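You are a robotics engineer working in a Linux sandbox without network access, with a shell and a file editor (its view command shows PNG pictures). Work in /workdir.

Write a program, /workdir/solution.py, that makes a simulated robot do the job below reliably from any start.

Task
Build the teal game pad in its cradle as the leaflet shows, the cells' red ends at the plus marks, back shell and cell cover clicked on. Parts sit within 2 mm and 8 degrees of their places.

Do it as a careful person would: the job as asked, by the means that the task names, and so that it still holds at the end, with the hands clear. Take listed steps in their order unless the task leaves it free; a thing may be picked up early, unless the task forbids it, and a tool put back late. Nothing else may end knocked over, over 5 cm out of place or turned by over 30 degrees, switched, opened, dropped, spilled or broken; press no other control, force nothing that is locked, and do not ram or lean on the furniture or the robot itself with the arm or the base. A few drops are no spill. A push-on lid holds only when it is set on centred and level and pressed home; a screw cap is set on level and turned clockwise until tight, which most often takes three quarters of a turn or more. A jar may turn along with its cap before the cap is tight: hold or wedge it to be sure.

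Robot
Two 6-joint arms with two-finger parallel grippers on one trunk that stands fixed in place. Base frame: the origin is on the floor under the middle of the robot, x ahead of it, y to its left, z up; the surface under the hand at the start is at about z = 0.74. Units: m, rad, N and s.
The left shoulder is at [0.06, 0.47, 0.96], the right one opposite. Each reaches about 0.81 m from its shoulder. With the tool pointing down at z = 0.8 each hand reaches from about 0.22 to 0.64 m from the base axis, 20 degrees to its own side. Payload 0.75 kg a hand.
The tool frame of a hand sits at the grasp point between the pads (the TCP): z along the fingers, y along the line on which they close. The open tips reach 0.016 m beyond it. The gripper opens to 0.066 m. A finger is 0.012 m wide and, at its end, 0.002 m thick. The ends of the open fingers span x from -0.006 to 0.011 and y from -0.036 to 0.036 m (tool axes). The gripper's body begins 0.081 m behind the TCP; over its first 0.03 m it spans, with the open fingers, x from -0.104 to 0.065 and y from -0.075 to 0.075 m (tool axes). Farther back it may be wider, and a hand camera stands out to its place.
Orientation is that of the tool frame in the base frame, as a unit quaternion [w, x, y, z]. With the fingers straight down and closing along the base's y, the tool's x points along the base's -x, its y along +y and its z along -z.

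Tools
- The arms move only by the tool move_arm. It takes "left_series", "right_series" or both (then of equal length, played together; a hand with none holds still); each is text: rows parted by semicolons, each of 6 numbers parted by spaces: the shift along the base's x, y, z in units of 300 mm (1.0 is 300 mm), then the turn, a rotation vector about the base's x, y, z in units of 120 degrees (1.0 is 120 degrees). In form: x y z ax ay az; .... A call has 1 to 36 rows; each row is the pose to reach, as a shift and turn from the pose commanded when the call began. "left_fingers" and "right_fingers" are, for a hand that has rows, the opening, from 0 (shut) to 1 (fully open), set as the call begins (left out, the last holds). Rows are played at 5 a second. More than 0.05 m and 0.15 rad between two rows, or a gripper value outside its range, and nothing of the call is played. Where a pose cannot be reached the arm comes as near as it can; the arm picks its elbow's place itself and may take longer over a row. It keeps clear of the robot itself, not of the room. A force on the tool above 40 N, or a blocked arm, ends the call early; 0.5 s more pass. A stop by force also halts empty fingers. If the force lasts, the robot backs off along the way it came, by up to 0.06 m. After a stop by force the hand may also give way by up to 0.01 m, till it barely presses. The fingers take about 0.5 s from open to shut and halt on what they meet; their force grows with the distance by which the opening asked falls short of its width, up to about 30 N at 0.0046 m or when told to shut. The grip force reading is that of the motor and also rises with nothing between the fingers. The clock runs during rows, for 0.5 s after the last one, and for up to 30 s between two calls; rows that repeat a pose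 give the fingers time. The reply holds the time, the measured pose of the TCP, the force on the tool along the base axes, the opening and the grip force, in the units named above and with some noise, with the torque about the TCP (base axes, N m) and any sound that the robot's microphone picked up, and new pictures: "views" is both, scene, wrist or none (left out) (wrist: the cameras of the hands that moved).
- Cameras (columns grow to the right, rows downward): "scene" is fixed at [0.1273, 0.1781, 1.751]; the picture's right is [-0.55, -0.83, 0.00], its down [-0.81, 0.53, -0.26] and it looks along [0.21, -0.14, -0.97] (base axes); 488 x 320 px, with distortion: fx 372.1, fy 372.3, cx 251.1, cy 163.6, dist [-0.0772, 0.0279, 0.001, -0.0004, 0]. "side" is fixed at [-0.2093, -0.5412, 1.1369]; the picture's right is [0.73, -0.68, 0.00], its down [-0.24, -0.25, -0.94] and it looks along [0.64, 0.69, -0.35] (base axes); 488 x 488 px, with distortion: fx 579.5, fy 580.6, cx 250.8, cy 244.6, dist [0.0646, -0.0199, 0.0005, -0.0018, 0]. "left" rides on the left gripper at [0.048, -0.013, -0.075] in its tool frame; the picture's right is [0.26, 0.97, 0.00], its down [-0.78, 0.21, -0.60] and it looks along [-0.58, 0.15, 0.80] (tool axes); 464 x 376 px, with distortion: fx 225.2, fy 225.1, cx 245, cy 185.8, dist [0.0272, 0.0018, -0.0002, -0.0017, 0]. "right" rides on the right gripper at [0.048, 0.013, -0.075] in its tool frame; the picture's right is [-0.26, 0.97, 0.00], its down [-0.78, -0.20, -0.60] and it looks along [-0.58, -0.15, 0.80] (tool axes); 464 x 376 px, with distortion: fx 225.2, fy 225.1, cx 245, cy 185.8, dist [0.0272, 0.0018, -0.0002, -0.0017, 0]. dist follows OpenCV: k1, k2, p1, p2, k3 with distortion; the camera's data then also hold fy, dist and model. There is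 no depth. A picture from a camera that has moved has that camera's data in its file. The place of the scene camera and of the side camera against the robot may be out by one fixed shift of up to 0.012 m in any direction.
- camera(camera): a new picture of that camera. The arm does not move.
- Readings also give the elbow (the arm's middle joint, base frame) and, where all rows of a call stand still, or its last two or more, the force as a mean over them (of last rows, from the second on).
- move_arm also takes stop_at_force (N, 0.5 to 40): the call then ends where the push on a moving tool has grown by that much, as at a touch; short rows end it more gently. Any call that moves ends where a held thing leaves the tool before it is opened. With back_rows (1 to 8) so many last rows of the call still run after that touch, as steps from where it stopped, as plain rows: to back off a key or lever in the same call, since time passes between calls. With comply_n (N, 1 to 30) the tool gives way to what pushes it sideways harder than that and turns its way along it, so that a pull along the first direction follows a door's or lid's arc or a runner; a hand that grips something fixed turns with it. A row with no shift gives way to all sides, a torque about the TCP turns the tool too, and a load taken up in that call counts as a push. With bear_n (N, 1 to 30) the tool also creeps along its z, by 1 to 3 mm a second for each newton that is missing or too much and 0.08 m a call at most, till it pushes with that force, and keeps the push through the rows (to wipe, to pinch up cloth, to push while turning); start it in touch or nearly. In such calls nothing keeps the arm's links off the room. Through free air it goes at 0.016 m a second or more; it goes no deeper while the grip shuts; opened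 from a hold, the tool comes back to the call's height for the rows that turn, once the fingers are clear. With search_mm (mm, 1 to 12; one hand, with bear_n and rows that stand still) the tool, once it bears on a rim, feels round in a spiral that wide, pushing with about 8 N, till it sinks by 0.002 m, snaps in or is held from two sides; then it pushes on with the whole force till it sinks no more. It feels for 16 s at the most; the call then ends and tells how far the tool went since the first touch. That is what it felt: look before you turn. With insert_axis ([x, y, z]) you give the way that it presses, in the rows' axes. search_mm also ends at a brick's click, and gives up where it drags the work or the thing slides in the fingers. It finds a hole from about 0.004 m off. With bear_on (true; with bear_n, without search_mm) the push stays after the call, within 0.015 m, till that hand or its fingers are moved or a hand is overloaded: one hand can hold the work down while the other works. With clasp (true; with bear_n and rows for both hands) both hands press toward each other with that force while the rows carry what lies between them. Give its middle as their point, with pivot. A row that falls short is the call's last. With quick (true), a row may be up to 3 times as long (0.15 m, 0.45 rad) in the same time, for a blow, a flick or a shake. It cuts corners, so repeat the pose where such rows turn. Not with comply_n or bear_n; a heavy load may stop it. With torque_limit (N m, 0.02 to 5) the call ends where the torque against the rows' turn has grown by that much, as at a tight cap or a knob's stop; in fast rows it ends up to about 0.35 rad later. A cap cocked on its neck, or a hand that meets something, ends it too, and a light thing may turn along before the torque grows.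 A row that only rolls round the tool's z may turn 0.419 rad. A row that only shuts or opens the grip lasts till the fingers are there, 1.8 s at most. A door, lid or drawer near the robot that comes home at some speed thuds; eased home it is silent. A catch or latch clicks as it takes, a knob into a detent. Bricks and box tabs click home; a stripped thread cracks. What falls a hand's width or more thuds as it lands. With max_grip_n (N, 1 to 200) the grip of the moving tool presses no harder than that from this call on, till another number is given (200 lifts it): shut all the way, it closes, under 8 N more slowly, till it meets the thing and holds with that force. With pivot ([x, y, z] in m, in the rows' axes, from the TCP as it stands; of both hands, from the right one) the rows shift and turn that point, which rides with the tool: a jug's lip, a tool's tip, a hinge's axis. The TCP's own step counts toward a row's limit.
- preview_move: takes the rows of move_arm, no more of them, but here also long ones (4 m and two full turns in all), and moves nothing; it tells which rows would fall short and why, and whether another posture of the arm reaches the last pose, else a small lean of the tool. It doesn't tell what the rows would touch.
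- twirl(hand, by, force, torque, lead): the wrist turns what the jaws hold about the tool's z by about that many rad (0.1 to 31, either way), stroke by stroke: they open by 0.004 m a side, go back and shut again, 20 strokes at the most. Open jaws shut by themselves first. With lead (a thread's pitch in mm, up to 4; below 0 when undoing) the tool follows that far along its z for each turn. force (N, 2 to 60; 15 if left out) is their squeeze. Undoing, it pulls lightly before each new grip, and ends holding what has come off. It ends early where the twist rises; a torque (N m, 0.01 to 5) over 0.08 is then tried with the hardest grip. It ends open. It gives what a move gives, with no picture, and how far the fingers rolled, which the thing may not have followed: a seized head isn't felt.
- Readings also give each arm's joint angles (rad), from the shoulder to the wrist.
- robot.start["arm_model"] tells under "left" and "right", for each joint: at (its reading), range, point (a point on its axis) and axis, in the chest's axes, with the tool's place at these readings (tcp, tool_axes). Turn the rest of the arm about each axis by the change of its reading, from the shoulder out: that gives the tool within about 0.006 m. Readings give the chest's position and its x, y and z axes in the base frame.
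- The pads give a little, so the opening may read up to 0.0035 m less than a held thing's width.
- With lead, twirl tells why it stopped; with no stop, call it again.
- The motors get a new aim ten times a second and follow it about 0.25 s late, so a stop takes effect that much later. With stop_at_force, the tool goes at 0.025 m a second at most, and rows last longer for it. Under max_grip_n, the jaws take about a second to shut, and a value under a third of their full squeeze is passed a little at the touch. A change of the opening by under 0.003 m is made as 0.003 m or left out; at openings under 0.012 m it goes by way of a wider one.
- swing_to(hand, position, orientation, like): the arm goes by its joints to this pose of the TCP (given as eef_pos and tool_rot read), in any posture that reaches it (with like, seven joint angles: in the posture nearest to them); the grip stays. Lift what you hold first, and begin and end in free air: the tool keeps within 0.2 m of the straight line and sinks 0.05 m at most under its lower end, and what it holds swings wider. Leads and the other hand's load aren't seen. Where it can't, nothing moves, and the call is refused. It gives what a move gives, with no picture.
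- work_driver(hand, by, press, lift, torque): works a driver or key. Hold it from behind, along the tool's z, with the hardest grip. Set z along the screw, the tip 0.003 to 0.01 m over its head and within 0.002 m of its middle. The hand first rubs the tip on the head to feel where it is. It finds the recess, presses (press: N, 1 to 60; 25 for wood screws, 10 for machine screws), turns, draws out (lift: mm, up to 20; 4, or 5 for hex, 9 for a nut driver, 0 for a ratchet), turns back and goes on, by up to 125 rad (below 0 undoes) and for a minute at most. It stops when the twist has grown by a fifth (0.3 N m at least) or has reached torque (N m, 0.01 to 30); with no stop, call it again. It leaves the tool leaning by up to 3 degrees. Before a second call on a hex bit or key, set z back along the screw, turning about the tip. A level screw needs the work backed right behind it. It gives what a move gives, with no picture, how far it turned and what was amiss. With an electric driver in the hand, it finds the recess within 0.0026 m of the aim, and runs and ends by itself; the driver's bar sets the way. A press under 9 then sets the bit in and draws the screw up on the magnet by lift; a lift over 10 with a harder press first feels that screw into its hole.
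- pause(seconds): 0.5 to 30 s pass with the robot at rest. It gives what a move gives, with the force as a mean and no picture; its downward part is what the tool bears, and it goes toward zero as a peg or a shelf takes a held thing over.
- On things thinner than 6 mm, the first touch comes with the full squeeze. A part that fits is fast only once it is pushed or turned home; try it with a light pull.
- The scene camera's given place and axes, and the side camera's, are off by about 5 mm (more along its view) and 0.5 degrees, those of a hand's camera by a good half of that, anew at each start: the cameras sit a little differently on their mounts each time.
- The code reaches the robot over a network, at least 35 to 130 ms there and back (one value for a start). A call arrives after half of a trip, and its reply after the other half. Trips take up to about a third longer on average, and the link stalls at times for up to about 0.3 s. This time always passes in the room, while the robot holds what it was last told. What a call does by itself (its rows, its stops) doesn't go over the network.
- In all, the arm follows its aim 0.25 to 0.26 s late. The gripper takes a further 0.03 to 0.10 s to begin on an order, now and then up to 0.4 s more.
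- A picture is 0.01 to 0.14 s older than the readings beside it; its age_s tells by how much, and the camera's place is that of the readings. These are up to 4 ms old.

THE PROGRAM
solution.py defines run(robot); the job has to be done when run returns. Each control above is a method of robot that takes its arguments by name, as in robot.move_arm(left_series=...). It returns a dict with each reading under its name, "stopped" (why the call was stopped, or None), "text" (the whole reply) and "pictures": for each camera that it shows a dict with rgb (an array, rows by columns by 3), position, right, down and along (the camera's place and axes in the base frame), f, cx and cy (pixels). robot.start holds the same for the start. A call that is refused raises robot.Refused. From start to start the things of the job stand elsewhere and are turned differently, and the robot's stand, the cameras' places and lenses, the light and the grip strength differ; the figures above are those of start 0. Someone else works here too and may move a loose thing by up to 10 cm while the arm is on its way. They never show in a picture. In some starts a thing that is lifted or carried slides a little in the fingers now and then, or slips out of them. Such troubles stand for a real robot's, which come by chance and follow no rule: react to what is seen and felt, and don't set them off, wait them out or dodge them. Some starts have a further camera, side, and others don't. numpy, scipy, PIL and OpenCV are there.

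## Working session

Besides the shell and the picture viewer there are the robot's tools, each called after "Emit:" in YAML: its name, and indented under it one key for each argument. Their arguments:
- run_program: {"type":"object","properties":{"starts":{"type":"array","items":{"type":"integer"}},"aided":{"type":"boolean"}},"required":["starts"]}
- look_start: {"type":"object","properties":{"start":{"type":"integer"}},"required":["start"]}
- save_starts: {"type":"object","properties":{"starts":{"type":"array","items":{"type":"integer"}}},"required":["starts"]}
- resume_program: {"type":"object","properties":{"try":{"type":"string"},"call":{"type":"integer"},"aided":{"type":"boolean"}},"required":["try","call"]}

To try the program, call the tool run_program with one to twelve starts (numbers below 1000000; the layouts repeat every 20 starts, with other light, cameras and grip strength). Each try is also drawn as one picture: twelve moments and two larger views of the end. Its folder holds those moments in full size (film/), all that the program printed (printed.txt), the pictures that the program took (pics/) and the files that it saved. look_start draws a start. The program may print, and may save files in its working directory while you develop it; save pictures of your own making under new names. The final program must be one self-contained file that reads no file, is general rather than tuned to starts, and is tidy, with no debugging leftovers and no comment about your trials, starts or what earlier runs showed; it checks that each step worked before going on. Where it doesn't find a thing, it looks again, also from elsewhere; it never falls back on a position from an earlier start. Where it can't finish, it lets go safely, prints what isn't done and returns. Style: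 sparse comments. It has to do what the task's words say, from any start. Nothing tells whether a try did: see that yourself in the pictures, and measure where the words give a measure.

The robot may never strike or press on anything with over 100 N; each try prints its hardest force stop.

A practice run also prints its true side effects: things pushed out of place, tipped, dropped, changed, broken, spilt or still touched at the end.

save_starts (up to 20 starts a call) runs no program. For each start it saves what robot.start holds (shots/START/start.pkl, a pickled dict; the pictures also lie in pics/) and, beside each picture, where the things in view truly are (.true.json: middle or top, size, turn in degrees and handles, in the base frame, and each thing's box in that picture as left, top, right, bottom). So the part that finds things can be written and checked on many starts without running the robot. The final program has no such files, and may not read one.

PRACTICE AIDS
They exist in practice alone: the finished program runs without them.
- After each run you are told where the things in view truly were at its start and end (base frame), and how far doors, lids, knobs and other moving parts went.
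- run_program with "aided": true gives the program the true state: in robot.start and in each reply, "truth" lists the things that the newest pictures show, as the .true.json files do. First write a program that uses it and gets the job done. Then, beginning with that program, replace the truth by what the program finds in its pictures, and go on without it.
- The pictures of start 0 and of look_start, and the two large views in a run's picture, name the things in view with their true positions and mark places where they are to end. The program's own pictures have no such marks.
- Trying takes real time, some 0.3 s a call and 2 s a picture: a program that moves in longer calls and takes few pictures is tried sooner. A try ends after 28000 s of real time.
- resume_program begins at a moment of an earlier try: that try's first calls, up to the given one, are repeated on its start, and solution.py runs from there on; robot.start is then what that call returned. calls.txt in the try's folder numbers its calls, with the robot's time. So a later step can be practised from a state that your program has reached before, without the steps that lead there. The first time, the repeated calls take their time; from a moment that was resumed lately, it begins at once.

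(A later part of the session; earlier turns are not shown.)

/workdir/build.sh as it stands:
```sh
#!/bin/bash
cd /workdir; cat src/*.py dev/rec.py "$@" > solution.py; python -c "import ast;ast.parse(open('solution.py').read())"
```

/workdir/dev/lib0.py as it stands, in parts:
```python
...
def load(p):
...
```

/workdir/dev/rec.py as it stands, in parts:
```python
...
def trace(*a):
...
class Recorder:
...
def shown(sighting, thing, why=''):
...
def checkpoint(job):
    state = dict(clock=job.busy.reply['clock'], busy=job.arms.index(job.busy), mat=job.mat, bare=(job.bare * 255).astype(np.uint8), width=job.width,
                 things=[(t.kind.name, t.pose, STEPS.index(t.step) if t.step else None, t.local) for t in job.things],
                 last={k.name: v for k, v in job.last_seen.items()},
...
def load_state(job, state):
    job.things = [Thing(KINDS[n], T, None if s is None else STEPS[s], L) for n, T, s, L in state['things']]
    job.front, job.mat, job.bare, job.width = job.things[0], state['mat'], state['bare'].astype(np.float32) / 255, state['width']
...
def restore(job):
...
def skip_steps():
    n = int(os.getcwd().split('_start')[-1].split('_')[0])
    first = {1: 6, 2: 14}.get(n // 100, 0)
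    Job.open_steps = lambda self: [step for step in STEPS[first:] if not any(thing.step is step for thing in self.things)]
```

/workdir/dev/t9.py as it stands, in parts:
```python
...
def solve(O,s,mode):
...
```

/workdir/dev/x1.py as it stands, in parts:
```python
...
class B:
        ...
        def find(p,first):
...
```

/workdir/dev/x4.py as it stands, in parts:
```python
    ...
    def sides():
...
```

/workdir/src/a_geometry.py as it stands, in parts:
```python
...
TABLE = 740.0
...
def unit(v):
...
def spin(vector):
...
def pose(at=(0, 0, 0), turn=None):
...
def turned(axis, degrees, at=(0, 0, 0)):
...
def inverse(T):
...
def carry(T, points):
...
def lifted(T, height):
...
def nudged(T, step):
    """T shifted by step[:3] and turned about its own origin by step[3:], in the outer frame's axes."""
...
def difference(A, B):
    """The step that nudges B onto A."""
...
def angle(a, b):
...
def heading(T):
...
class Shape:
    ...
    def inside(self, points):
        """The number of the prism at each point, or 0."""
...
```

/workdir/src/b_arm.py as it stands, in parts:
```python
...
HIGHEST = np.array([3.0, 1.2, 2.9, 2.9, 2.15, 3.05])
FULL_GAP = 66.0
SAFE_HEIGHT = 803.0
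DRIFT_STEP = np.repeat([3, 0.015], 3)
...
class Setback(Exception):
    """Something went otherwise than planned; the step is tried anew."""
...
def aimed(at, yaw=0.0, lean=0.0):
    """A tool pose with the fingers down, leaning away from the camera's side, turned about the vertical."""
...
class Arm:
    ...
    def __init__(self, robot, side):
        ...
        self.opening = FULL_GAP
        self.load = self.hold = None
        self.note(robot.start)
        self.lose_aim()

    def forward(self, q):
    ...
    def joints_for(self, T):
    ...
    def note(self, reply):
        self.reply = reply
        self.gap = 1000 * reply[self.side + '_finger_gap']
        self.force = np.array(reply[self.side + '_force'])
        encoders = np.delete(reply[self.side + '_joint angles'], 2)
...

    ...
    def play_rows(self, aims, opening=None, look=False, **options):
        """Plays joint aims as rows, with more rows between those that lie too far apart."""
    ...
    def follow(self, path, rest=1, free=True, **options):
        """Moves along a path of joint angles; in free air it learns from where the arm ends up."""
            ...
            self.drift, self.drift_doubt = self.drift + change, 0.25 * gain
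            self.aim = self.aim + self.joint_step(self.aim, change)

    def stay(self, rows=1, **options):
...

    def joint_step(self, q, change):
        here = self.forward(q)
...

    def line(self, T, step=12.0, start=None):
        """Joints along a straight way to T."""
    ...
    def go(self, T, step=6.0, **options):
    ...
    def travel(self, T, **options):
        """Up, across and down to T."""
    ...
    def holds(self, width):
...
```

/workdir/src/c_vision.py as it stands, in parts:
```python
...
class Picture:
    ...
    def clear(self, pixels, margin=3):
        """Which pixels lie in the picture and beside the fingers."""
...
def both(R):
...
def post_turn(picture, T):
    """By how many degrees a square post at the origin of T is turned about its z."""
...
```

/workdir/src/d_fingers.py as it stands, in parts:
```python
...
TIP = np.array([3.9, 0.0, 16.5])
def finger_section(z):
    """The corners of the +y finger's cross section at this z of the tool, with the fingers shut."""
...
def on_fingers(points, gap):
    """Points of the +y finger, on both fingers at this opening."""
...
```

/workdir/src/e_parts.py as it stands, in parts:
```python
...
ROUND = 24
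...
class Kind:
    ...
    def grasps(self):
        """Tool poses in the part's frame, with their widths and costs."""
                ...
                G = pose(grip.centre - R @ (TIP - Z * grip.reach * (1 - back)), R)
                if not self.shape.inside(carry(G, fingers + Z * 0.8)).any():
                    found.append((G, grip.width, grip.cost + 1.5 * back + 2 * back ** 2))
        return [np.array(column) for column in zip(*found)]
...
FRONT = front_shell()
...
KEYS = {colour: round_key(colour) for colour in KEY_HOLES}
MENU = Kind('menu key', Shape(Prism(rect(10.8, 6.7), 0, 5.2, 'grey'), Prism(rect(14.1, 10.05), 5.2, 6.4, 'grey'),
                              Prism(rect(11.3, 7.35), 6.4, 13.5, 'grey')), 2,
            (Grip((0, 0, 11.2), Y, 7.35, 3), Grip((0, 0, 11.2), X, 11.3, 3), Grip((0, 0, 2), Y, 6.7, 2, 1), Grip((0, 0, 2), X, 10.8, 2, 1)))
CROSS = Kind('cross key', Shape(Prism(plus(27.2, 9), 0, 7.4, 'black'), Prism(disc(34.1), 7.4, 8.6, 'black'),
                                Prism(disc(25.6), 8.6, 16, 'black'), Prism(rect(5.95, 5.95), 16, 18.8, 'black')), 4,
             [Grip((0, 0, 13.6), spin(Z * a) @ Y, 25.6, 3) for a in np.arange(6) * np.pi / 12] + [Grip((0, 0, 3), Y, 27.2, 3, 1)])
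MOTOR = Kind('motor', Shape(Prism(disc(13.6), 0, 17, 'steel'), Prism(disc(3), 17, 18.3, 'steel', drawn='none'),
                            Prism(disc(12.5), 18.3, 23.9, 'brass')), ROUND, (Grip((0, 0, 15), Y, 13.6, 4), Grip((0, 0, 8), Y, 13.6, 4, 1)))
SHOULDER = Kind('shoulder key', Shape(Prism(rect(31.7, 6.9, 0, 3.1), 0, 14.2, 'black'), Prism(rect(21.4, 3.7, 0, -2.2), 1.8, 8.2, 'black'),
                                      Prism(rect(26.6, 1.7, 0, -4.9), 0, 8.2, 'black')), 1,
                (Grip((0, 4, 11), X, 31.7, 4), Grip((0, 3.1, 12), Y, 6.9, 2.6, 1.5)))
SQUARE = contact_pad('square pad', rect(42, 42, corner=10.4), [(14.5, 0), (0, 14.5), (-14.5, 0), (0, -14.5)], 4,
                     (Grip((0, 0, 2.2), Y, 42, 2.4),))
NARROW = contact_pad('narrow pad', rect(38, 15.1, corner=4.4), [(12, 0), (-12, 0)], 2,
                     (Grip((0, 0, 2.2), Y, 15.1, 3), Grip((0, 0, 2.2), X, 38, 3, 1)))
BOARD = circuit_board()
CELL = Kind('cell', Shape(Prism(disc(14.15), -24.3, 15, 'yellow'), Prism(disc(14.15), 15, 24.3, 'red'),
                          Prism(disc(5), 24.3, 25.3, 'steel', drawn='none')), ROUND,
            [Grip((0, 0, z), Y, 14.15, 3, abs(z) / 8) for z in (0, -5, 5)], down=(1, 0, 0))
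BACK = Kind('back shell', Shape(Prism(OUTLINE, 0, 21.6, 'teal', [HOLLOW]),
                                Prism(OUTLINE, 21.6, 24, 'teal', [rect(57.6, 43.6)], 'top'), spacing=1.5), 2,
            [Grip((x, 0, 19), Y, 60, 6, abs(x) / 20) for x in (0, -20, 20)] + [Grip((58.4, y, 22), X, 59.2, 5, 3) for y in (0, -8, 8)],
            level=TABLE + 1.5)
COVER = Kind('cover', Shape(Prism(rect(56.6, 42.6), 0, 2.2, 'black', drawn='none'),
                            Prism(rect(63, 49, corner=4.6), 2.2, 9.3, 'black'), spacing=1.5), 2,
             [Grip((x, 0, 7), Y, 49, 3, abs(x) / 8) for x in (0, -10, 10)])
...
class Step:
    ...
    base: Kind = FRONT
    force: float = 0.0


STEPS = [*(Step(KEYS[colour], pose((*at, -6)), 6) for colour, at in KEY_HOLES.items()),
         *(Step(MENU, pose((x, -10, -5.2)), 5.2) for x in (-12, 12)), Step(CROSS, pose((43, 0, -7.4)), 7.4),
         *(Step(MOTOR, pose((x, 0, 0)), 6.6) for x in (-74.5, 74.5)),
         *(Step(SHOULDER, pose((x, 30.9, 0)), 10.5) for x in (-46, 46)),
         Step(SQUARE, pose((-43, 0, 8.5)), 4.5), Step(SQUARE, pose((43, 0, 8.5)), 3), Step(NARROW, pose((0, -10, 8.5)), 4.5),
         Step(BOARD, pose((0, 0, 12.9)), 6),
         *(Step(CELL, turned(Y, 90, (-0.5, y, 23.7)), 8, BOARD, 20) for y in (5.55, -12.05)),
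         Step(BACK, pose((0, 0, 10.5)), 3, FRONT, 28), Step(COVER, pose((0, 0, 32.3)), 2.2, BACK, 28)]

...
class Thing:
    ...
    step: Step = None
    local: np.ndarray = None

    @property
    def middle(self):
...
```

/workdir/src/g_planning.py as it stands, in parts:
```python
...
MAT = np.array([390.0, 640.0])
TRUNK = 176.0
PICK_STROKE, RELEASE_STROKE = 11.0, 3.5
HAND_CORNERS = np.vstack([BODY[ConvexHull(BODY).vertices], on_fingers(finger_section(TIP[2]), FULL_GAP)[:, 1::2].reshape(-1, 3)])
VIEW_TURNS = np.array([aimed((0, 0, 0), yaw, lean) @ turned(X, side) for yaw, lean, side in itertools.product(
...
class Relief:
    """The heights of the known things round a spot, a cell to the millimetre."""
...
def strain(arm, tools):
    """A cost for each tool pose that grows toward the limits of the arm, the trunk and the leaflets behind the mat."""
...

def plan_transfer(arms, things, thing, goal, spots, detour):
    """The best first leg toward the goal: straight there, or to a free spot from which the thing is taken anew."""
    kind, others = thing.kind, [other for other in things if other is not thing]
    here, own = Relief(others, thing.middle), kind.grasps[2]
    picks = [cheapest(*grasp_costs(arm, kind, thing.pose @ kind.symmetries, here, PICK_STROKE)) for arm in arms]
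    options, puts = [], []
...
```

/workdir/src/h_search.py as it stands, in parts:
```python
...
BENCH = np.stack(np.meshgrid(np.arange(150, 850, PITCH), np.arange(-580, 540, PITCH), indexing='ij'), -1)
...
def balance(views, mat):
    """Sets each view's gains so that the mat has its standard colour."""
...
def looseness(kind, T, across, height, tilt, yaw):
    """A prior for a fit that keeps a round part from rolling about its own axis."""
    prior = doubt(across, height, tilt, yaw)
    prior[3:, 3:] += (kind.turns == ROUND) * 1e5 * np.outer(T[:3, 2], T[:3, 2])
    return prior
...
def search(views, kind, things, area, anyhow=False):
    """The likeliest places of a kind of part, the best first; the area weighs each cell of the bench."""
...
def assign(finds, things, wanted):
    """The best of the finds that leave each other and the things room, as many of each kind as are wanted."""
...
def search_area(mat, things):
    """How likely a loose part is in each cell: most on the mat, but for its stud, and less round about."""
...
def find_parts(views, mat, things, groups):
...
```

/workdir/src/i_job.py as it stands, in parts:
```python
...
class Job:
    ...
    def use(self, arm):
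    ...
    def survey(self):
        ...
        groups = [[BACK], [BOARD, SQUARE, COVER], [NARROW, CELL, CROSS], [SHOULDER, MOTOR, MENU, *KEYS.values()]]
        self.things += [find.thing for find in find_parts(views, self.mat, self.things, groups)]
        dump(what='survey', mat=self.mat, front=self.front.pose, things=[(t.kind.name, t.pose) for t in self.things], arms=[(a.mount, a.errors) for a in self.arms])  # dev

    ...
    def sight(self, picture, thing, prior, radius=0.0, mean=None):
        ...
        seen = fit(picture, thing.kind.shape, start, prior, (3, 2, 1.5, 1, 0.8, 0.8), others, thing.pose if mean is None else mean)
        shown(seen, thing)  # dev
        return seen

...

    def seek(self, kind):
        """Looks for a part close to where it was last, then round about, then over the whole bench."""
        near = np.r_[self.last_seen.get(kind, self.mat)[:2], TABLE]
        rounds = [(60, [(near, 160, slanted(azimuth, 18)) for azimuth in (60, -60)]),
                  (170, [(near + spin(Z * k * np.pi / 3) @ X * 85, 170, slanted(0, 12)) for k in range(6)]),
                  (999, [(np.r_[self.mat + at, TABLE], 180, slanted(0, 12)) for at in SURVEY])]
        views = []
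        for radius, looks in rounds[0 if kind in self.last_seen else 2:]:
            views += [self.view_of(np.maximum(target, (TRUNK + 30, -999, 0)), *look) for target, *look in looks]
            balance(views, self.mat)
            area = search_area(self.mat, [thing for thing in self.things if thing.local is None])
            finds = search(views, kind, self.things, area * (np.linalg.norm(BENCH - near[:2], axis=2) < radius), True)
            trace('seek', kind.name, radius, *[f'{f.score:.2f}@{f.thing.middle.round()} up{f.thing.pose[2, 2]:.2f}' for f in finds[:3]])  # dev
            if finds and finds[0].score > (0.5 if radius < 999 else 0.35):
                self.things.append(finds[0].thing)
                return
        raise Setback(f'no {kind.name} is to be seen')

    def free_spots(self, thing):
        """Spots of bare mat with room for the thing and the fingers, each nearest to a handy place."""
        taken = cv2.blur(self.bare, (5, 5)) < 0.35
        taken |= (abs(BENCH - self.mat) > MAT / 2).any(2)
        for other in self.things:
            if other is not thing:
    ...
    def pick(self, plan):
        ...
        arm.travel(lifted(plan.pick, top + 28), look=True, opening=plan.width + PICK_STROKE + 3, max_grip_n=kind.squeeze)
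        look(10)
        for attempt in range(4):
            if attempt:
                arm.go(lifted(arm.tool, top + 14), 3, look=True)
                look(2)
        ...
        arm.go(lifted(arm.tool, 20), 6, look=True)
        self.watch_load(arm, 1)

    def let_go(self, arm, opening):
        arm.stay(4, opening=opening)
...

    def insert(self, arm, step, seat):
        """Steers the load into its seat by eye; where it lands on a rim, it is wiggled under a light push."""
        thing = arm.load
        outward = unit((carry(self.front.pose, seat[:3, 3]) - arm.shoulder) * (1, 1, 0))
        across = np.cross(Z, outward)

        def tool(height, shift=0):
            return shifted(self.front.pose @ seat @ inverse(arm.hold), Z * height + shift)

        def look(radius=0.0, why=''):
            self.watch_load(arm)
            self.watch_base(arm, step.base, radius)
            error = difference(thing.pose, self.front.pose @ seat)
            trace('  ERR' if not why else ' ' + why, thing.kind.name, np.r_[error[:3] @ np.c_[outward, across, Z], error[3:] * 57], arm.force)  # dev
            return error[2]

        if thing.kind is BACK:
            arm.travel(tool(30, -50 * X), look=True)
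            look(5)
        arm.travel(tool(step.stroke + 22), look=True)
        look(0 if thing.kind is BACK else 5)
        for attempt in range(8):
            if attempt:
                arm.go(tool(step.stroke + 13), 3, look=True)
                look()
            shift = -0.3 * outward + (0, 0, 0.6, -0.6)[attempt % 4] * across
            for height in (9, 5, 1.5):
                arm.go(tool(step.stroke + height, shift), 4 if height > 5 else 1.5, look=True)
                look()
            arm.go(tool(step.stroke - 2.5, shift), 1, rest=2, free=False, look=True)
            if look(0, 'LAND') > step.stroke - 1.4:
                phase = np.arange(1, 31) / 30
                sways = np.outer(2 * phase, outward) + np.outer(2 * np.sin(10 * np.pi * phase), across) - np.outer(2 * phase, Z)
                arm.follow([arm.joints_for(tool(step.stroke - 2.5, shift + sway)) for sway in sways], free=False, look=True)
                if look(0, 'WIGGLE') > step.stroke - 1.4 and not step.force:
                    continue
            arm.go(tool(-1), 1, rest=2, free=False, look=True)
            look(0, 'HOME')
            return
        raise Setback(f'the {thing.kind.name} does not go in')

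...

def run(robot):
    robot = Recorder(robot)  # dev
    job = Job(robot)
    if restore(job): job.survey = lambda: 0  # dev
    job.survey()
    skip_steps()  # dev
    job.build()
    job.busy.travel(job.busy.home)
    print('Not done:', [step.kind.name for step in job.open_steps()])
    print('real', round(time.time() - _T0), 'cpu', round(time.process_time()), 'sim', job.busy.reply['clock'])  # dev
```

```bash
cd /workdir; python - <<'E'
def sub(f,a,b,n=1):
    s=open(f).read();assert a in s,(f,a);open(f,'w').write(s.replace(a,b) if n==0 else s.replace(a,b,n))
def between(f,a,b,new):
    s=open(f).read();i=s.index(a);j=s.index(b,i) if b else len(s);open(f,'w').write(s[:i]+new+s[j:])
A,E_,G,H,J='src/b_arm.py','src/e_parts.py','src/g_planning.py','src/h_search.py','src/i_job.py'
sub(A,"FULL_GAP = 66.0\n","STIFFNESS = np.array([165, 280, 450, 50, 160, 15]) * 1000.0\nFULL_GAP = 66.0\n")
sub(A,"        self.load = self.hold = None\n","        self.load = self.hold = None\n        self.snaps = 0\n")
sub(A,"        self.reply = reply\n","        self.reply = reply\n        self.snaps += 'snap' in str(reply.get('heard'))\n")
between(A,"    def joint_step","    def line",'''    def jacobian(self, q, point=(0, 0, 0)):
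        here = self.forward(q) @ pose(point)
        return np.array([difference(T @ pose(point), here) for T in self.forward(q + 1e-5 * np.eye(6))]).T * 1e5

    def push(self, newtons):
        """Presses straight down with the fingertips, harder and harder, till something snaps."""
        rest, snaps, start = self.aim, self.snaps, self.tool @ pose(TIP)
        by_force = self.jacobian(self.q, TIP)[:3].T / STIFFNESS[:, None]
        outward, correction = unit((start[:3, 3] - self.shoulder) * (1, 1, 0)), 0.0
        for force in np.arange(7, newtons + 1, 4):
            aim = rest + by_force @ (correction * outward - force * Z)
            self.play_rows([*np.linspace(self.aim, aim, 5)[1:], aim, aim])
            trace('   push', force, correction, difference(self.tool @ pose(TIP), start)[:3] @ np.c_[outward, np.cross(Z, outward), Z], self.force @ np.c_[outward, np.cross(Z, outward), Z])  # dev
            correction += 0.3 * np.sign(self.force @ outward) * max(abs(self.force @ outward) - 4, 0)
            if self.snaps > snaps:
                break
        self.play_rows(np.linspace(self.aim, rest, 4)[1:])

''')
sub(A,"self.aim = self.aim + self.joint_step(self.aim, change)","self.aim = self.aim + np.linalg.solve(self.jacobian(self.aim), change)")
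sub(E_,'''                if not self.shape.inside(carry(G, fingers + Z * 0.8)).any():
                    found.append((G, grip.width, grip.cost + 1.5 * back + 2 * back ** 2))''','''                tight = [self.shape.inside(carry(G, fingers + Z * room)).any() for room in (0.8, 1.6, 2.4)]
                if not tight[0]:
                    found.append((G, grip.width, grip.cost + 1.5 * back + 2 * back ** 2 + 1.3 * sum(tight)))''')
sub(E_,"    force: float = 0.0\n","    snaps: bool = False\n")
sub(E_,"8, BOARD, 20)","8, BOARD, True)");sub(E_,"3, FRONT, 28)","3, FRONT, True)");sub(E_,"2.2, BACK, 28)","2.2, BACK, True)")
sub(E_,"    local: np.ndarray = None\n","    local: np.ndarray = None\n    sure: bool = True\n")
sub(H,"prior[3:, 3:] += (kind.turns == ROUND) * 1e5","prior[3:, 3:] += (kind.turns == ROUND or kind is CROSS) * 1e5")
sub(G,"def plan_transfer(arms, things, thing, goal, spots, detour):","def plan_transfer(arms, things, thing, goal, spots, detour, whim=0.0):")
sub(G,"    here, own = Relief(others, thing.middle), kind.grasps[2]\n","    here, own = Relief(others, thing.middle), kind.grasps[2] + whim * CHANCE.random(len(kind.grasps[2]))\n")
sub(G,"TRUNK = 176.0\n","TRUNK = 176.0\nCHANCE = np.random.default_rng(0)\n")
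sub(J,'''        self.things += [find.thing for find in find_parts(views, self.mat, self.things, groups)]
''','''        for find in find_parts(views, self.mat, self.things, groups):
            find.thing.sure = find.score > 0.46
            self.things.append(find.thing)
''')
sub(J,'''        shown(seen, thing)  # dev
''','''        if thing.kind is CROSS and seen.support > 0.35 and angle(picture.pose[:3, 3] - thing.middle, seen.pose[:3, 2]) < 33:
            turn = post_turn(picture, seen.pose @ pose(17.5 * Z))
            seen.pose = seen.pose @ turned(Z, turn if abs(turn) > 3 else turn / 2)
        shown(seen, thing)  # dev
''')
between(J,"    def seek(","    def free_spots",'''    def seek(self, kind):
        """Looks for a part close to where it was last, then round about, then over the whole bench."""
        near, turn = np.r_[self.last_seen.get(kind, self.mat)[:2], TABLE], CHANCE.uniform(0, 360)
        rounds = [(60, [(near, 150, slanted(turn + azimuth, 22)) for azimuth in (0, 120, 240)]),
                  (170, [(near + spin(Z * np.radians(turn + 60 * k)) @ X * 85, 170, slanted(turn, 12)) for k in range(6)]),
                  (999, [(np.r_[self.mat + at + CHANCE.uniform(-30, 30, 2), TABLE], 180, slanted(turn, 12)) for at in SURVEY])]
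        rivals, views = (MENU, KEYS['white']) if kind in (MENU, KEYS['white']) else (kind,), []
        for radius, looks in rounds[0 if kind in self.last_seen else 2:]:
            views += [self.view_of(np.maximum(target, (TRUNK + 30, -999, 0)), *look) for target, *look in looks]
            balance(views, self.mat)
            area = search_area(self.mat, [thing for thing in self.things if thing.local is None])
            area *= np.linalg.norm(BENCH - near[:2], axis=2) < radius
            finds = [find for rival in rivals for anyhow in (False, True) for find in search(views, rival, self.things, area, anyhow)]
            finds = [find for find in assign(finds, self.things, needed) if find.thing.kind is kind]
            trace('seek', kind.name, radius, *[f'{f.score:.2f}@{f.thing.middle.round()} up{f.thing.pose[2, 2]:.2f}' for f in finds[:3]])  # dev
            if finds and finds[0].score > {60: 0.42, 170: 0.45, 999: 0.3}[radius]:
                finds[0].thing.sure = radius < 999 or finds[0].score > 0.5
                self.things.append(finds[0].thing)
                return
        self.last_seen.pop(kind, None)
        raise Setback(f'no {kind.name} is to be seen')

''')
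sub(J,'''        look(10)
''','''        look(10)
        if (np.linalg.norm(difference(thing.pose, known).reshape(2, 3), axis=1) > (7, 0.17)).any():
            return False
''')
sub(J,"        self.watch_load(arm, 1)\n","        self.watch_load(arm, 1)\n        return True\n")
between(J,"    def insert(","def run(",'''    def insert(self, arm, step, seat):
        """Steers the load into its seat by eye; where it lands on a rim, it is wiggled under a light push."""
        thing = arm.load
        outward = unit((carry(self.front.pose, seat[:3, 3]) - arm.shoulder) * (1, 1, 0))
        across = np.cross(Z, outward)
        twist = 0 if thing.kind.turns == ROUND else min(0.05, 0.7 / thing.kind.shape.radius)

        def tool(height, shift=0, turn=0.0):
            return nudged(self.front.pose @ seat, np.r_[Z * height + shift, Z * turn]) @ inverse(arm.hold)

        def look(radius=0.0, why=''):
            self.watch_load(arm)
            self.watch_base(arm, step.base, radius)
            error = difference(thing.pose, self.front.pose @ seat)
            trace('  ERR' if not why else ' ' + why, thing.kind.name, np.r_[error[:3] @ np.c_[outward, across, Z], error[3:] * 57], arm.force @ np.c_[outward, across, Z])  # dev
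            return error[:3]

        def wiggle(height, radial):
            phase = np.arange(1, 34) / 33
            sways = np.outer(radial * phase, outward) + np.outer((3 + 2.5 * phase) * np.sin(10 * np.pi * phase), across)
            arm.follow([arm.joints_for(tool(height - 1.5 * at, sway, twist * np.sin(14 * np.pi * at))) for at, sway in zip(phase, sways)],
                       free=False, look=True)

        if thing.kind is BACK:
            arm.travel(tool(30, -50 * X), look=True)
            look(5)
        arm.travel(tool(step.stroke + 22), look=True)
        look(0 if thing.kind is BACK else 5)
        for attempt in range(6):
            if attempt:
                arm.go(tool(step.stroke + 13), 3, look=True)
                look()
            shift = -0.3 * outward
            for height in (9, 5, 1.5):
                arm.go(tool(step.stroke + height, shift), 4 if height > 5 else 1.5, look=True)
                look()
            arm.go(tool(step.stroke - 2.5, shift), 1, rest=2, free=False, look=True)
            error = look(0, 'LAND')
            if error[2] > step.stroke - 1.4 and not step.snaps:
                wiggle(step.stroke - 2.5, -1.5 if error @ outward > 0.4 else 1.5)
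                error = look(0, 'WIGGLE')
            arm.go(tool(-1 if error[2] < step.stroke - 1 else step.stroke - 4), 1, rest=2, free=False, look=True)
            error = look(0, 'HOME')
            if step.snaps or error[2] < min(2.5, step.stroke - 1):
                return
        raise Setback(f'the {thing.kind.name} does not go in')

    def press(self, thing, whim):
        """Presses straight down on the middle of a part with the fingertips."""
        kind = thing.kind
        top = np.r_[thing.middle[:2], carry(thing.pose, kind.shape.corners)[:, 2].max() + 2.5]
        yaws, opening = {BACK: ((90, 270), FULL_GAP), CELL: ((0, 180), 4), COVER: (range(0, 360, 15), 28)}[kind]
        tools = np.array([aimed(top, heading(self.front.pose) + yaw, lean) @ turned(X, side) @ pose(-TIP)
                          for yaw in yaws for lean in range(-40, 41, 4) for side in ((-20, -10, 0, 10, 20) if kind is CELL else (0,))])
        costs = np.array([strain(arm, tools) + strain(arm, lifted(tools, 40)) + 30 * tools[:, 2, 2] + (arm is not self.busy) for arm in self.arms])
        which, k = np.unravel_index((costs + whim * CHANCE.random(costs.shape)).argmin(), costs.shape)
        arm, local = self.arms[which], inverse(self.front.pose) @ tools[k]
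        dip = top[2] - carry(tools[k], on_fingers(finger_section(TIP[2]), opening))[..., 2].min()
        self.use(arm)
        arm.travel(lifted(tools[k], dip + 25), look=True, opening=opening)
        self.watch_base(arm, BOARD if kind is CELL else BACK, 4)
        for height in (10, 4, -1.5):
            arm.go(lifted(self.front.pose @ local, height + dip * (kind is not CELL)), 1.5 + height / 4 * (height > 0), free=height > 0)
        trace(' PRESS', kind.name, arm.side, angle(tools[k][:3, 2], -Z), dip)  # dev
        with contextlib.suppress(Setback):
            arm.push(35)
        arm.travel(lifted(tools[k], dip + 30), look=True)

    def seated(self, thing):
        """Whether the part lies in its seat; in doubt it is looked at from two more sides."""
        kind = thing.kind
        for look in range(3):
            if look:
                self.view_of(thing.middle, 130, slanted(100 * (-1) ** look, 20))
            self.watch_base(self.busy, thing.step.base, 4)
            seen = self.sight(self.busy.picture, thing, looseness(kind, thing.pose, 0.7, 2, 3, 3))
            error = abs(difference(seen.pose, thing.pose))
            trace(' CHECK', kind.name, seen.support, seen.count, both(self.front.pose[:3, :3]).T @ difference(seen.pose, thing.pose) * [1, 1, 1, 57, 57, 57])  # dev
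            if seen.support > 0.4 and (error < (1.6, 1.6, 1.7 + 2.5 * thing.step.snaps, 0.09, 0.09, 0.11)).all():
                return True
        return False

    def snapped(self, thing, before):
        for attempt in range(4):
            if sum(arm.snaps for arm in self.arms) > before:
                return True
            if attempt < 3:
                self.press(thing, 3 * attempt)
        return False

    def place(self, plan, step):
        arm, thing, snaps = plan.arm, plan.thing, sum(arm.snaps for arm in self.arms)
        seat = inverse(self.front.pose) @ plan.put @ inverse(plan.grasp)
        self.insert(arm, step, seat)
        self.let_go(arm, plan.width + RELEASE_STROKE + 0.5)
        thing.step, thing.local = step, seat
        self.move_shell(self.front.pose)
        if not self.seated(thing) or step.snaps and not self.snapped(thing, snaps):
            self.forget(thing)
            raise Setback(f'the {thing.kind.name} does not sit right')

    def advance(self, step, tries):
        """Takes a part one leg nearer to its seat."""
        loose = [thing for thing in self.things if thing.kind is step.kind and thing.local is None]
        if not loose:
            return self.seek(step.kind)
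        goal = self.front.pose @ step.seat
        plan = min((plan_transfer(self.arms, self.things, thing, goal, lambda: self.free_spots(thing), 3 + tries, 0.5 * tries)
                    for thing in loose), key=lambda plan: plan.cost + 3 * (not plan.thing.sure))
        trace('STEP', step.kind.name, plan.arm.side, plan.cost, 'seat' if plan.seats else 'relay', 'lean', angle(plan.pick[:3, 2], -Z), angle(plan.put[:3, 2], -Z), plan.thing.middle, 'width', plan.width, plan.thing.sure)  # dev
        if not plan.thing.sure:
            self.forget(plan.thing)
        elif not np.isfinite(plan.cost):
            self.forget(plan.thing)
            raise Setback(f'the {step.kind.name} cannot be reached')
        elif not self.pick(plan):
            return
        elif plan.seats:
            self.place(plan, step)
        else:
            self.put_down(plan.arm, plan.put @ inverse(plan.grasp))

    def recover(self):
        """Leaves the working hand empty, with its load put down or noted as lost."""
        arm = self.busy
        arm.stay(2)
        if arm.holds(self.width):
            self.set_aside(arm)
        else:
            arm.load.pose = arm.tool @ arm.hold
            self.forget(arm.load)
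            self.let_go(arm, self.width + 4)

    def open_steps(self):
        return [step for step in STEPS if not any(thing.step is step for thing in self.things)]

    def build(self):
        tries, setbacks = dict.fromkeys(STEPS, 0), dict.fromkeys(STEPS, 0)
        while self.open_steps() and tries[step := self.open_steps()[0]] < 12:
            checkpoint(self)  # dev
            try:
                if self.busy.load:
                    self.recover()
                self.advance(step, setbacks[step])
            except (Setback, self.robot.Refused) as setback:
                print(f'{step.kind.name}: {setback}')
                trace('SETBACK', setback)  # dev
                setbacks[step] += 1
                if setbacks[step] > 3: break  # dev
            tries[step] += 1

    def finish(self):
        """Lets go and takes the hands clear."""
        for arm in sorted(self.arms, key=lambda arm: arm is not self.busy):
            for _ in range(3):
                with contextlib.suppress(Setback, self.robot.Refused):
                    if arm.load:
                        self.recover()
                    arm.travel(arm.home)
                    break


''')
between(J,"def run(",None,'''def run(robot):
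    robot = Recorder(robot)  # dev
    job = Job(robot)
    if restore(job): job.survey = lambda: 0  # dev
    skip_steps()  # dev
    for _ in range(3):
        try:
            job.survey()
        except (Setback, robot.Refused) as setback:
            print(f'survey: {setback}')
        else:
            job.build()
            break
    job.finish()
    left = [step.kind.name for step in job.open_steps()]
    print('Not done: ' + ', '.join(left) if left else 'The game pad is built.')
    print('real', round(time.time() - _T0), 'cpu', round(time.process_time()), 'sim', job.busy.reply['clock'])  # dev
''')
sub('dev/rec.py',"t.step else None, t.local) for t in job.things]","t.step else None, t.local, t.sure) for t in job.things]")
sub('dev/rec.py',"STEPS[s], L) for n, T, s, L in state","STEPS[s], *L) for n, T, s, *L in state")
sub('dev/rec.py',"first = {1: 6, 2: 14}.get(n // 100, 0)","first = {1: 4, 2: 14, 3: 7, 4: 9}.get(n // 100, 0)")
E
./build.sh; python - <<'E'
exec(open('/workdir/dev/eng.py').read())
for k in (KEYS['pink'],MENU,CROSS,MOTOR,SHOULDER,SQUARE,NARROW,BOARD,CELL,BACK,COVER):
    t=time.time();g=k.grasps;print(k.name,len(g[0]),g[2].min(),len(k.rests),round(time.time()-t,1))
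E
```

```text
pink key 396 0.0 5 0.4
menu key 700 0.0 6 0.2
cross key 869 0.6299999999999999 3 0.5
motor 960 0.0 3 0.3
shoulder key 536 0.0 5 0.1
square pad 480 0.0 2 0.1
narrow pad 960 0.0 2 0.1
board 1105 0.0 1 0.3
cell 1440 0.0 1 0.2
back shell 2360 0.0 2 0.4
cover 1440 0.0 2 0.2
```

Emit:
run_program:
  starts: [42,43,104,105,307,409]

```text
start 42: the program ran to its end; ended at 1646 s after 591 calls; force stops 0; side effects: none; picture: runs/020_start42/film.png
truly, at the start (base frame, m): orange round key middle [0.552, -0.323, 0.747], turned -136.0 degrees; purple round key middle [0.533, -0.073, 0.747], turned -88.0 degrees; white round key middle [0.326, -0.286, 0.747], turned -97.0 degrees; pink round key middle [0.293, 0.132, 0.747], turned -153.0 degrees; cross key middle [0.532, -0.217, 0.749], turned -148.0 degrees; menu key middle [0.299, -0.043, 0.747], turned -102.0 degrees; menu key middle [0.52, -0.29, 0.747], turned -23.0 degrees; shoulder key middle [0.449, -0.094, 0.747], turned 24.0 degrees; rumble motor middle [0.399, -0.16, 0.752], turned -1.0 degrees; shoulder key middle [0.372, 0.147, 0.747], turned -150.0 degrees; rumble motor middle [0.319, -0.084, 0.752], turned 21.0 degrees; square contact pad middle [0.468, 0.304, 0.756], turned -96.0 degrees; square contact pad middle [0.461, 0.238, 0.756], turned -96.0 degrees; narrow contact pad middle [0.456, 0.186, 0.756], turned -6.0 degrees; circuit board middle [0.595, 0.268, 0.751], turned -164.0 degrees; pad cell middle [0.382, 0.19, 0.747], turned -10.0 degrees
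truly, at the end (base frame, m): orange round key middle [0.404, 0.096, 0.756], turned -76.0 degrees; purple round key middle [0.42, 0.048, 0.758], turned -83.0 degrees; white round key middle [0.4, 0.051, 0.758], turned -120.0 degrees; pink round key middle [0.401, 0.069, 0.756], turned 33.0 degrees; cross key middle [0.461, -0.011, 0.762], turned -144.0 degrees; menu key middle [0.42, 0.028, 0.758], turned -54.0 degrees; menu key middle [0.435, 0.008, 0.759], turned 126.0 degrees; shoulder key middle [0.504, -0.004, 0.753], turned -66.0 degrees; rumble motor middle [0.48, -0.036, 0.777], turned -56.0 degrees; shoulder key middle [0.509, 0.088, 0.754], turned -92.0 degrees; rumble motor middle [0.392, 0.085, 0.765], turned 57.0 degrees; square contact pad middle [0.468, 0.304, 0.756], turned -96.0 degrees; square contact pad middle [0.461, 0.238, 0.756], turned -96.0 degrees; narrow contact pad middle [0.456, 0.186, 0.756], turned -6.0 degrees; circuit board middle [0.595, 0.268, 0.751], turned -164.0 degrees; pad cell middle [0.382, 0.19, 0.747], turned -10.0 degrees
cross key: the cross key does not go in
motor: the motor does not go in
motor: the grip on the motor failed
shoulder key: the shoulder key does not sit right
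shoulder key: the shoulder key cannot be reached
shoulder key: no shoulder key is to be seen
Not done: shoulder key, square pad, square pad, narrow pad, board, cell, cell, back shell, cover
real 1741 cpu 210 sim 1644.7

start 43: the program ran to its end; ended at 507 s after 179 calls; force stops 0; side effects: none; picture: runs/020_start43/film.png
truly, at the start (base frame, m): orange round key middle [0.307, -0.041, 0.747], turned 54.0 degrees; purple round key middle [0.563, -0.391, 0.747], turned -120.0 degrees; white round key middle [0.441, -0.432, 0.747], turned 93.0 degrees; pink round key middle [0.335, -0.422, 0.747], turned 143.0 degrees; cross key middle [0.634, -0.31, 0.749], turned 19.0 degrees; menu key middle [0.368, -0.15, 0.747], turned 139.0 degrees; menu key middle [0.497, -0.224, 0.747], turned 158.0 degrees; shoulder key middle [0.295, -0.31, 0.747], turned -25.0 degrees; rumble motor middle [0.468, -0.293, 0.752], turned -35.0 degrees; shoulder key middle [0.56, -0.22, 0.747], turned -50.0 degrees; rumble motor middle [0.402, -0.314, 0.752], turned -65.0 degrees; square contact pad middle [0.475, 0.206, 0.756], turned -77.0 degrees; square contact pad middle [0.49, 0.142, 0.756], turned -77.0 degrees; narrow contact pad middle [0.502, 0.092, 0.756], turned 13.0 degrees; circuit board middle [0.571, 0.25, 0.757], turned -113.0 degrees; pad cell middle [0.358, 0.039, 0.747], turned 22.0 degrees
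truly, at the end (base frame, m): orange round key middle [0.489, -0.012, 0.756], turned 116.0 degrees; purple round key middle [0.475, -0.027, 0.756], turned -135.0 degrees; white round key middle [0.46, -0.012, 0.756], turned -115.0 degrees; pink round key middle [0.475, 0.003, 0.756], turned 83.0 degrees; cross key middle [0.634, -0.31, 0.749], turned 19.0 degrees; menu key middle [0.465, -0.042, 0.757], turned 90.0 degrees; menu key middle [0.465, -0.067, 0.757], turned -90.0 degrees; shoulder key middle [0.295, -0.31, 0.747], turned -25.0 degrees; rumble motor middle [0.468, -0.293, 0.752], turned -35.0 degrees; shoulder key middle [0.56, -0.22, 0.747], turned -50.0 degrees; rumble motor middle [0.402, -0.314, 0.752], turned -65.0 degrees; square contact pad middle [0.475, 0.206, 0.756], turned -77.0 degrees; square contact pad middle [0.49, 0.142, 0.756], turned -77.0 degrees; narrow contact pad middle [0.502, 0.092, 0.756], turned 13.0 degrees; circuit board middle [0.571, 0.25, 0.757], turned -113.0 degrees; pad cell middle [0.358, 0.039, 0.747], turned 22.0 degrees
cross key: the cross key is not where it was
cross key: the cross key is not where it was
cross key: the cross key is not where it was
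cross key: the cross key is not where it was
Not done: cross key, motor, motor, shoulder key, shoulder key, square pad, square pad, narrow pad, board, cell, cell, back shell, cover
real 479 cpu 67 sim 506.0

start 104: the program ran to its end; ended at 825 s after 302 calls; force stops 0; side effects: none; picture: runs/020_start104/film.png
truly, at the start (base frame, m): orange round key middle [0.564, -0.164, 0.747], turned -51.0 degrees; purple round key middle [0.559, -0.271, 0.747], turned 171.0 degrees; white round key middle [0.629, -0.143, 0.747], turned 128.0 degrees; pink round key middle [0.321, 0.006, 0.747], turned 43.0 degrees; cross key middle [0.466, -0.325, 0.749], turned 62.0 degrees; menu key middle [0.422, -0.244, 0.747], turned -81.0 degrees; menu key middle [0.343, -0.05, 0.747], turned 160.0 degrees; shoulder key middle [0.556, -0.32, 0.747], turned -122.0 degrees; rumble motor middle [0.304, 0.116, 0.752], turned 63.0 degrees; shoulder key middle [0.333, -0.38, 0.747], turned -12.0 degrees; rumble motor middle [0.409, -0.193, 0.752], turned -79.0 degrees; square contact pad middle [0.52, 0.254, 0.756], turned -85.0 degrees; square contact pad middle [0.526, 0.188, 0.756], turned -85.0 degrees; narrow contact pad middle [0.53, 0.136, 0.756], turned 5.0 degrees; circuit board middle [0.639, 0.219, 0.754], turned 43.0 degrees; pad cell middle [0.369, 0.14, 0.747], turned -103.0 degrees
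truly, at the end (base frame, m): orange round key middle [0.564, -0.164, 0.747], turned -51.0 degrees; purple round key middle [0.559, -0.271, 0.747], turned 171.0 degrees; white round key middle [0.629, -0.143, 0.747], turned 128.0 degrees; pink round key middle [0.265, 0.037, 0.747], turned 136.0 degrees; cross key middle [0.459, -0.018, 0.756], turned -104.0 degrees; menu key middle [0.457, 0.014, 0.757], turned 76.0 degrees; menu key middle [0.463, 0.037, 0.759], turned 76.0 degrees; shoulder key middle [0.556, -0.32, 0.747], turned -122.0 degrees; rumble motor middle [0.487, 0.094, 0.774], turned -116.0 degrees; shoulder key middle [0.333, -0.38, 0.747], turned -12.0 degrees; rumble motor middle [0.453, 0.254, 0.747], turned -133.0 degrees; square contact pad middle [0.52, 0.254, 0.756], turned -85.0 degrees; square contact pad middle [0.526, 0.188, 0.756], turned -85.0 degrees; narrow contact pad middle [0.53, 0.136, 0.756], turned 5.0 degrees; circuit board middle [0.712, 0.197, 0.746], turned 17.0 degrees; pad cell middle [0.369, 0.14, 0.747], turned -103.0 degrees
cross key: the right arm stopped: stopped in row 4 (right hand): the held thing left the tool; the commanded pose is now the measured one
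motor: the motor does not go in
motor: the motor does not sit right
motor: the motor does not go in
motor: the motor is not where it was
Not done: motor, motor, shoulder key, shoulder key, square pad, square pad, narrow pad, board, cell, cell, back shell, cover
real 915 cpu 79 sim 823.9

start 105: the program ran to its end; ended at 797 s after 307 calls; force stops 0; side effects: none; picture: runs/020_start105/film.png
truly, at the start (base frame, m): orange round key middle [0.307, -0.152, 0.747], turned -14.0 degrees; purple round key middle [0.486, -0.255, 0.747], turned -166.0 degrees; white round key middle [0.664, -0.296, 0.747], turned 3.0 degrees; pink round key middle [0.324, -0.111, 0.747], turned -174.0 degrees; cross key middle [0.434, -0.17, 0.749], turned 52.0 degrees; menu key middle [0.554, -0.228, 0.747], turned 119.0 degrees; menu key middle [0.595, -0.317, 0.747], turned 95.0 degrees; shoulder key middle [0.38, -0.32, 0.747], turned 44.0 degrees; rumble motor middle [0.514, -0.173, 0.752], turned 10.0 degrees; shoulder key middle [0.428, -0.259, 0.747], turned -74.0 degrees; rumble motor middle [0.36, -0.083, 0.752], turned -32.0 degrees; square contact pad middle [0.468, 0.272, 0.756], turned -88.0 degrees; square contact pad middle [0.47, 0.206, 0.756], turned -88.0 degrees; narrow contact pad middle [0.472, 0.154, 0.756], turned 2.0 degrees; circuit board middle [0.371, 0.26, 0.757], turned -49.0 degrees; pad cell middle [0.342, 0.107, 0.747], turned 60.0 degrees
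truly, at the end (base frame, m): orange round key middle [0.307, -0.152, 0.747], turned -14.0 degrees; purple round key middle [0.486, -0.255, 0.747], turned -166.0 degrees; white round key middle [0.664, -0.296, 0.747], turned 3.0 degrees; pink round key middle [0.324, -0.111, 0.747], turned -174.0 degrees; cross key middle [0.476, -0.044, 0.76], turned 178.0 degrees; menu key middle [0.466, -0.013, 0.76], turned -91.0 degrees; menu key middle [0.467, 0.011, 0.76], turned 88.0 degrees; shoulder key middle [0.507, -0.048, 0.766], turned -92.0 degrees; rumble motor middle [0.475, -0.076, 0.772], turned 9.0 degrees; shoulder key middle [0.511, 0.043, 0.773], turned -100.0 degrees; rumble motor middle [0.479, 0.073, 0.778], turned -35.0 degrees; square contact pad middle [0.479, 0.042, 0.762], turned 88.0 degrees; square contact pad middle [0.478, 0.042, 0.766], turned -92.0 degrees; narrow contact pad middle [0.472, 0.154, 0.756], turned 2.0 degrees; circuit board middle [0.371, 0.26, 0.757], turned -49.0 degrees; pad cell middle [0.342, 0.107, 0.747], turned 60.0 degrees
square pad: the square pad does not sit right
square pad: the square pad does not sit right
square pad: the square pad cannot be reached
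square pad: the square pad cannot be reached
Not done: square pad, square pad, narrow pad, board, cell, cell, back shell, cover
real 809 cpu 83 sim 795.9

start 307: the program ran to its end; ended at 552 s after 190 calls; force stops 0; side effects: none; picture: runs/020_start307/film.png
truly, at the start (base frame, m): orange round key middle [0.425, -0.179, 0.747], turned 124.0 degrees; purple round key middle [0.388, -0.12, 0.747], turned 11.0 degrees; white round key middle [0.497, -0.165, 0.747], turned -46.0 degrees; pink round key middle [0.301, 0.173, 0.747], turned -2.0 degrees; cross key middle [0.569, -0.207, 0.749], turned 102.0 degrees; menu key middle [0.338, -0.063, 0.747], turned 116.0 degrees; menu key middle [0.503, -0.22, 0.747], turned 148.0 degrees; shoulder key middle [0.465, -0.267, 0.747], turned 88.0 degrees; rumble motor middle [0.274, 0.041, 0.752], turned -6.0 degrees; shoulder key middle [0.315, -0.365, 0.747], turned -139.0 degrees; rumble motor middle [0.33, -0.306, 0.752], turned -114.0 degrees; square contact pad middle [0.481, 0.257, 0.756], turned -102.0 degrees; square contact pad middle [0.467, 0.192, 0.756], turned -102.0 degrees; narrow contact pad middle [0.456, 0.141, 0.756], turned -12.0 degrees; circuit board middle [0.358, 0.111, 0.756], turned 71.0 degrees; pad cell middle [0.36, 0.078, 0.747], turned 163.0 degrees
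truly, at the end (base frame, m): orange round key middle [0.425, -0.179, 0.747], turned 124.0 degrees; purple round key middle [0.388, -0.12, 0.747], turned 11.0 degrees; white round key middle [0.497, -0.165, 0.747], turned -46.0 degrees; pink round key middle [0.301, 0.173, 0.747], turned -2.0 degrees; cross key middle [0.569, -0.207, 0.749], turned 102.0 degrees; menu key middle [0.338, -0.063, 0.747], turned 116.0 degrees; menu key middle [0.503, -0.22, 0.747], turned 148.0 degrees; shoulder key middle [0.506, 0.04, 0.764], turned -90.0 degrees; rumble motor middle [0.475, 0.069, 0.77], turned -154.0 degrees; shoulder key middle [0.355, -0.044, 0.746], turned -91.0 degrees; rumble motor middle [0.475, -0.08, 0.772], turned 126.0 degrees; square contact pad middle [0.481, 0.257, 0.756], turned -102.0 degrees; square contact pad middle [0.467, 0.192, 0.756], turned -102.0 degrees; narrow contact pad middle [0.456, 0.141, 0.756], turned -12.0 degrees; circuit board middle [0.358, 0.111, 0.756], turned 71.0 degrees; pad cell middle [0.36, 0.078, 0.747], turned 163.0 degrees
shoulder key: the grip on the shoulder key failed
shoulder key: the shoulder key cannot be reached
shoulder key: the shoulder key cannot be reached
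shoulder key: the shoulder key cannot be reached
shoulder key: the shoulder key cannot be reached
Not done: shoulder key, square pad, square pad, narrow pad, board, cell, cell, back shell, cover
real 548 cpu 88 sim 550.7

start 409: the program ran to its end; ended at 519 s after 188 calls; force stops 0; side effects: none; picture: runs/020_start409/film.png
truly, at the start (base frame, m): orange round key middle [0.316, -0.061, 0.747], turned 118.0 degrees; purple round key middle [0.366, -0.042, 0.747], turned -118.0 degrees; white round key middle [0.345, 0.053, 0.747], turned 72.0 degrees; pink round key middle [0.367, -0.119, 0.747], turned 22.0 degrees; cross key middle [0.468, -0.087, 0.749], turned -17.0 degrees; menu key middle [0.415, -0.098, 0.747], turned 2.0 degrees; menu key middle [0.553, -0.113, 0.747], turned 151.0 degrees; shoulder key middle [0.342, 0.16, 0.747], turned 4.0 degrees; rumble motor middle [0.592, 0.17, 0.752], turned 70.0 degrees; shoulder key middle [0.326, -0.184, 0.747], turned 72.0 degrees; rumble motor middle [0.27, 0.079, 0.752], turned -19.0 degrees; square contact pad middle [0.43, 0.354, 0.756], turned -97.0 degrees; square contact pad middle [0.422, 0.288, 0.756], turned -97.0 degrees; narrow contact pad middle [0.416, 0.237, 0.756], turned -7.0 degrees; circuit board middle [0.377, 0.326, 0.75], turned 84.0 degrees; pad cell middle [0.273, 0.151, 0.747], turned 28.0 degrees
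truly, at the end (base frame, m): orange round key middle [0.316, -0.061, 0.747], turned 118.0 degrees; purple round key middle [0.366, -0.042, 0.747], turned -118.0 degrees; white round key middle [0.345, 0.053, 0.747], turned 72.0 degrees; pink round key middle [0.367, -0.119, 0.747], turned 22.0 degrees; cross key middle [0.468, -0.087, 0.749], turned -17.0 degrees; menu key middle [0.415, -0.098, 0.747], turned 2.0 degrees; menu key middle [0.553, -0.113, 0.747], turned 151.0 degrees; shoulder key middle [0.457, 0.142, 0.764], turned -90.0 degrees; rumble motor middle [0.592, 0.17, 0.752], turned 70.0 degrees; shoulder key middle [0.457, 0.049, 0.764], turned -90.0 degrees; rumble motor middle [0.27, 0.079, 0.752], turned -19.0 degrees; square contact pad middle [0.425, 0.139, 0.761], turned 90.0 degrees; square contact pad middle [0.425, 0.138, 0.757], turned -90.0 degrees; narrow contact pad middle [0.416, 0.237, 0.756], turned -7.0 degrees; circuit board middle [0.377, 0.326, 0.75], turned 84.0 degrees; pad cell middle [0.273, 0.151, 0.747], turned 28.0 degrees
square pad: the square pad does not sit right
square pad: the square pad does not sit right
square pad: the square pad does not sit right
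square pad: the left arm stopped: stopped in row 4 (left hand): the held thing left the tool; the commanded pose is now the measured one
Not done: square pad, square pad, narrow pad, board, cell, cell, back shell, cover
real 540 cpu 65 sim 517.8
```

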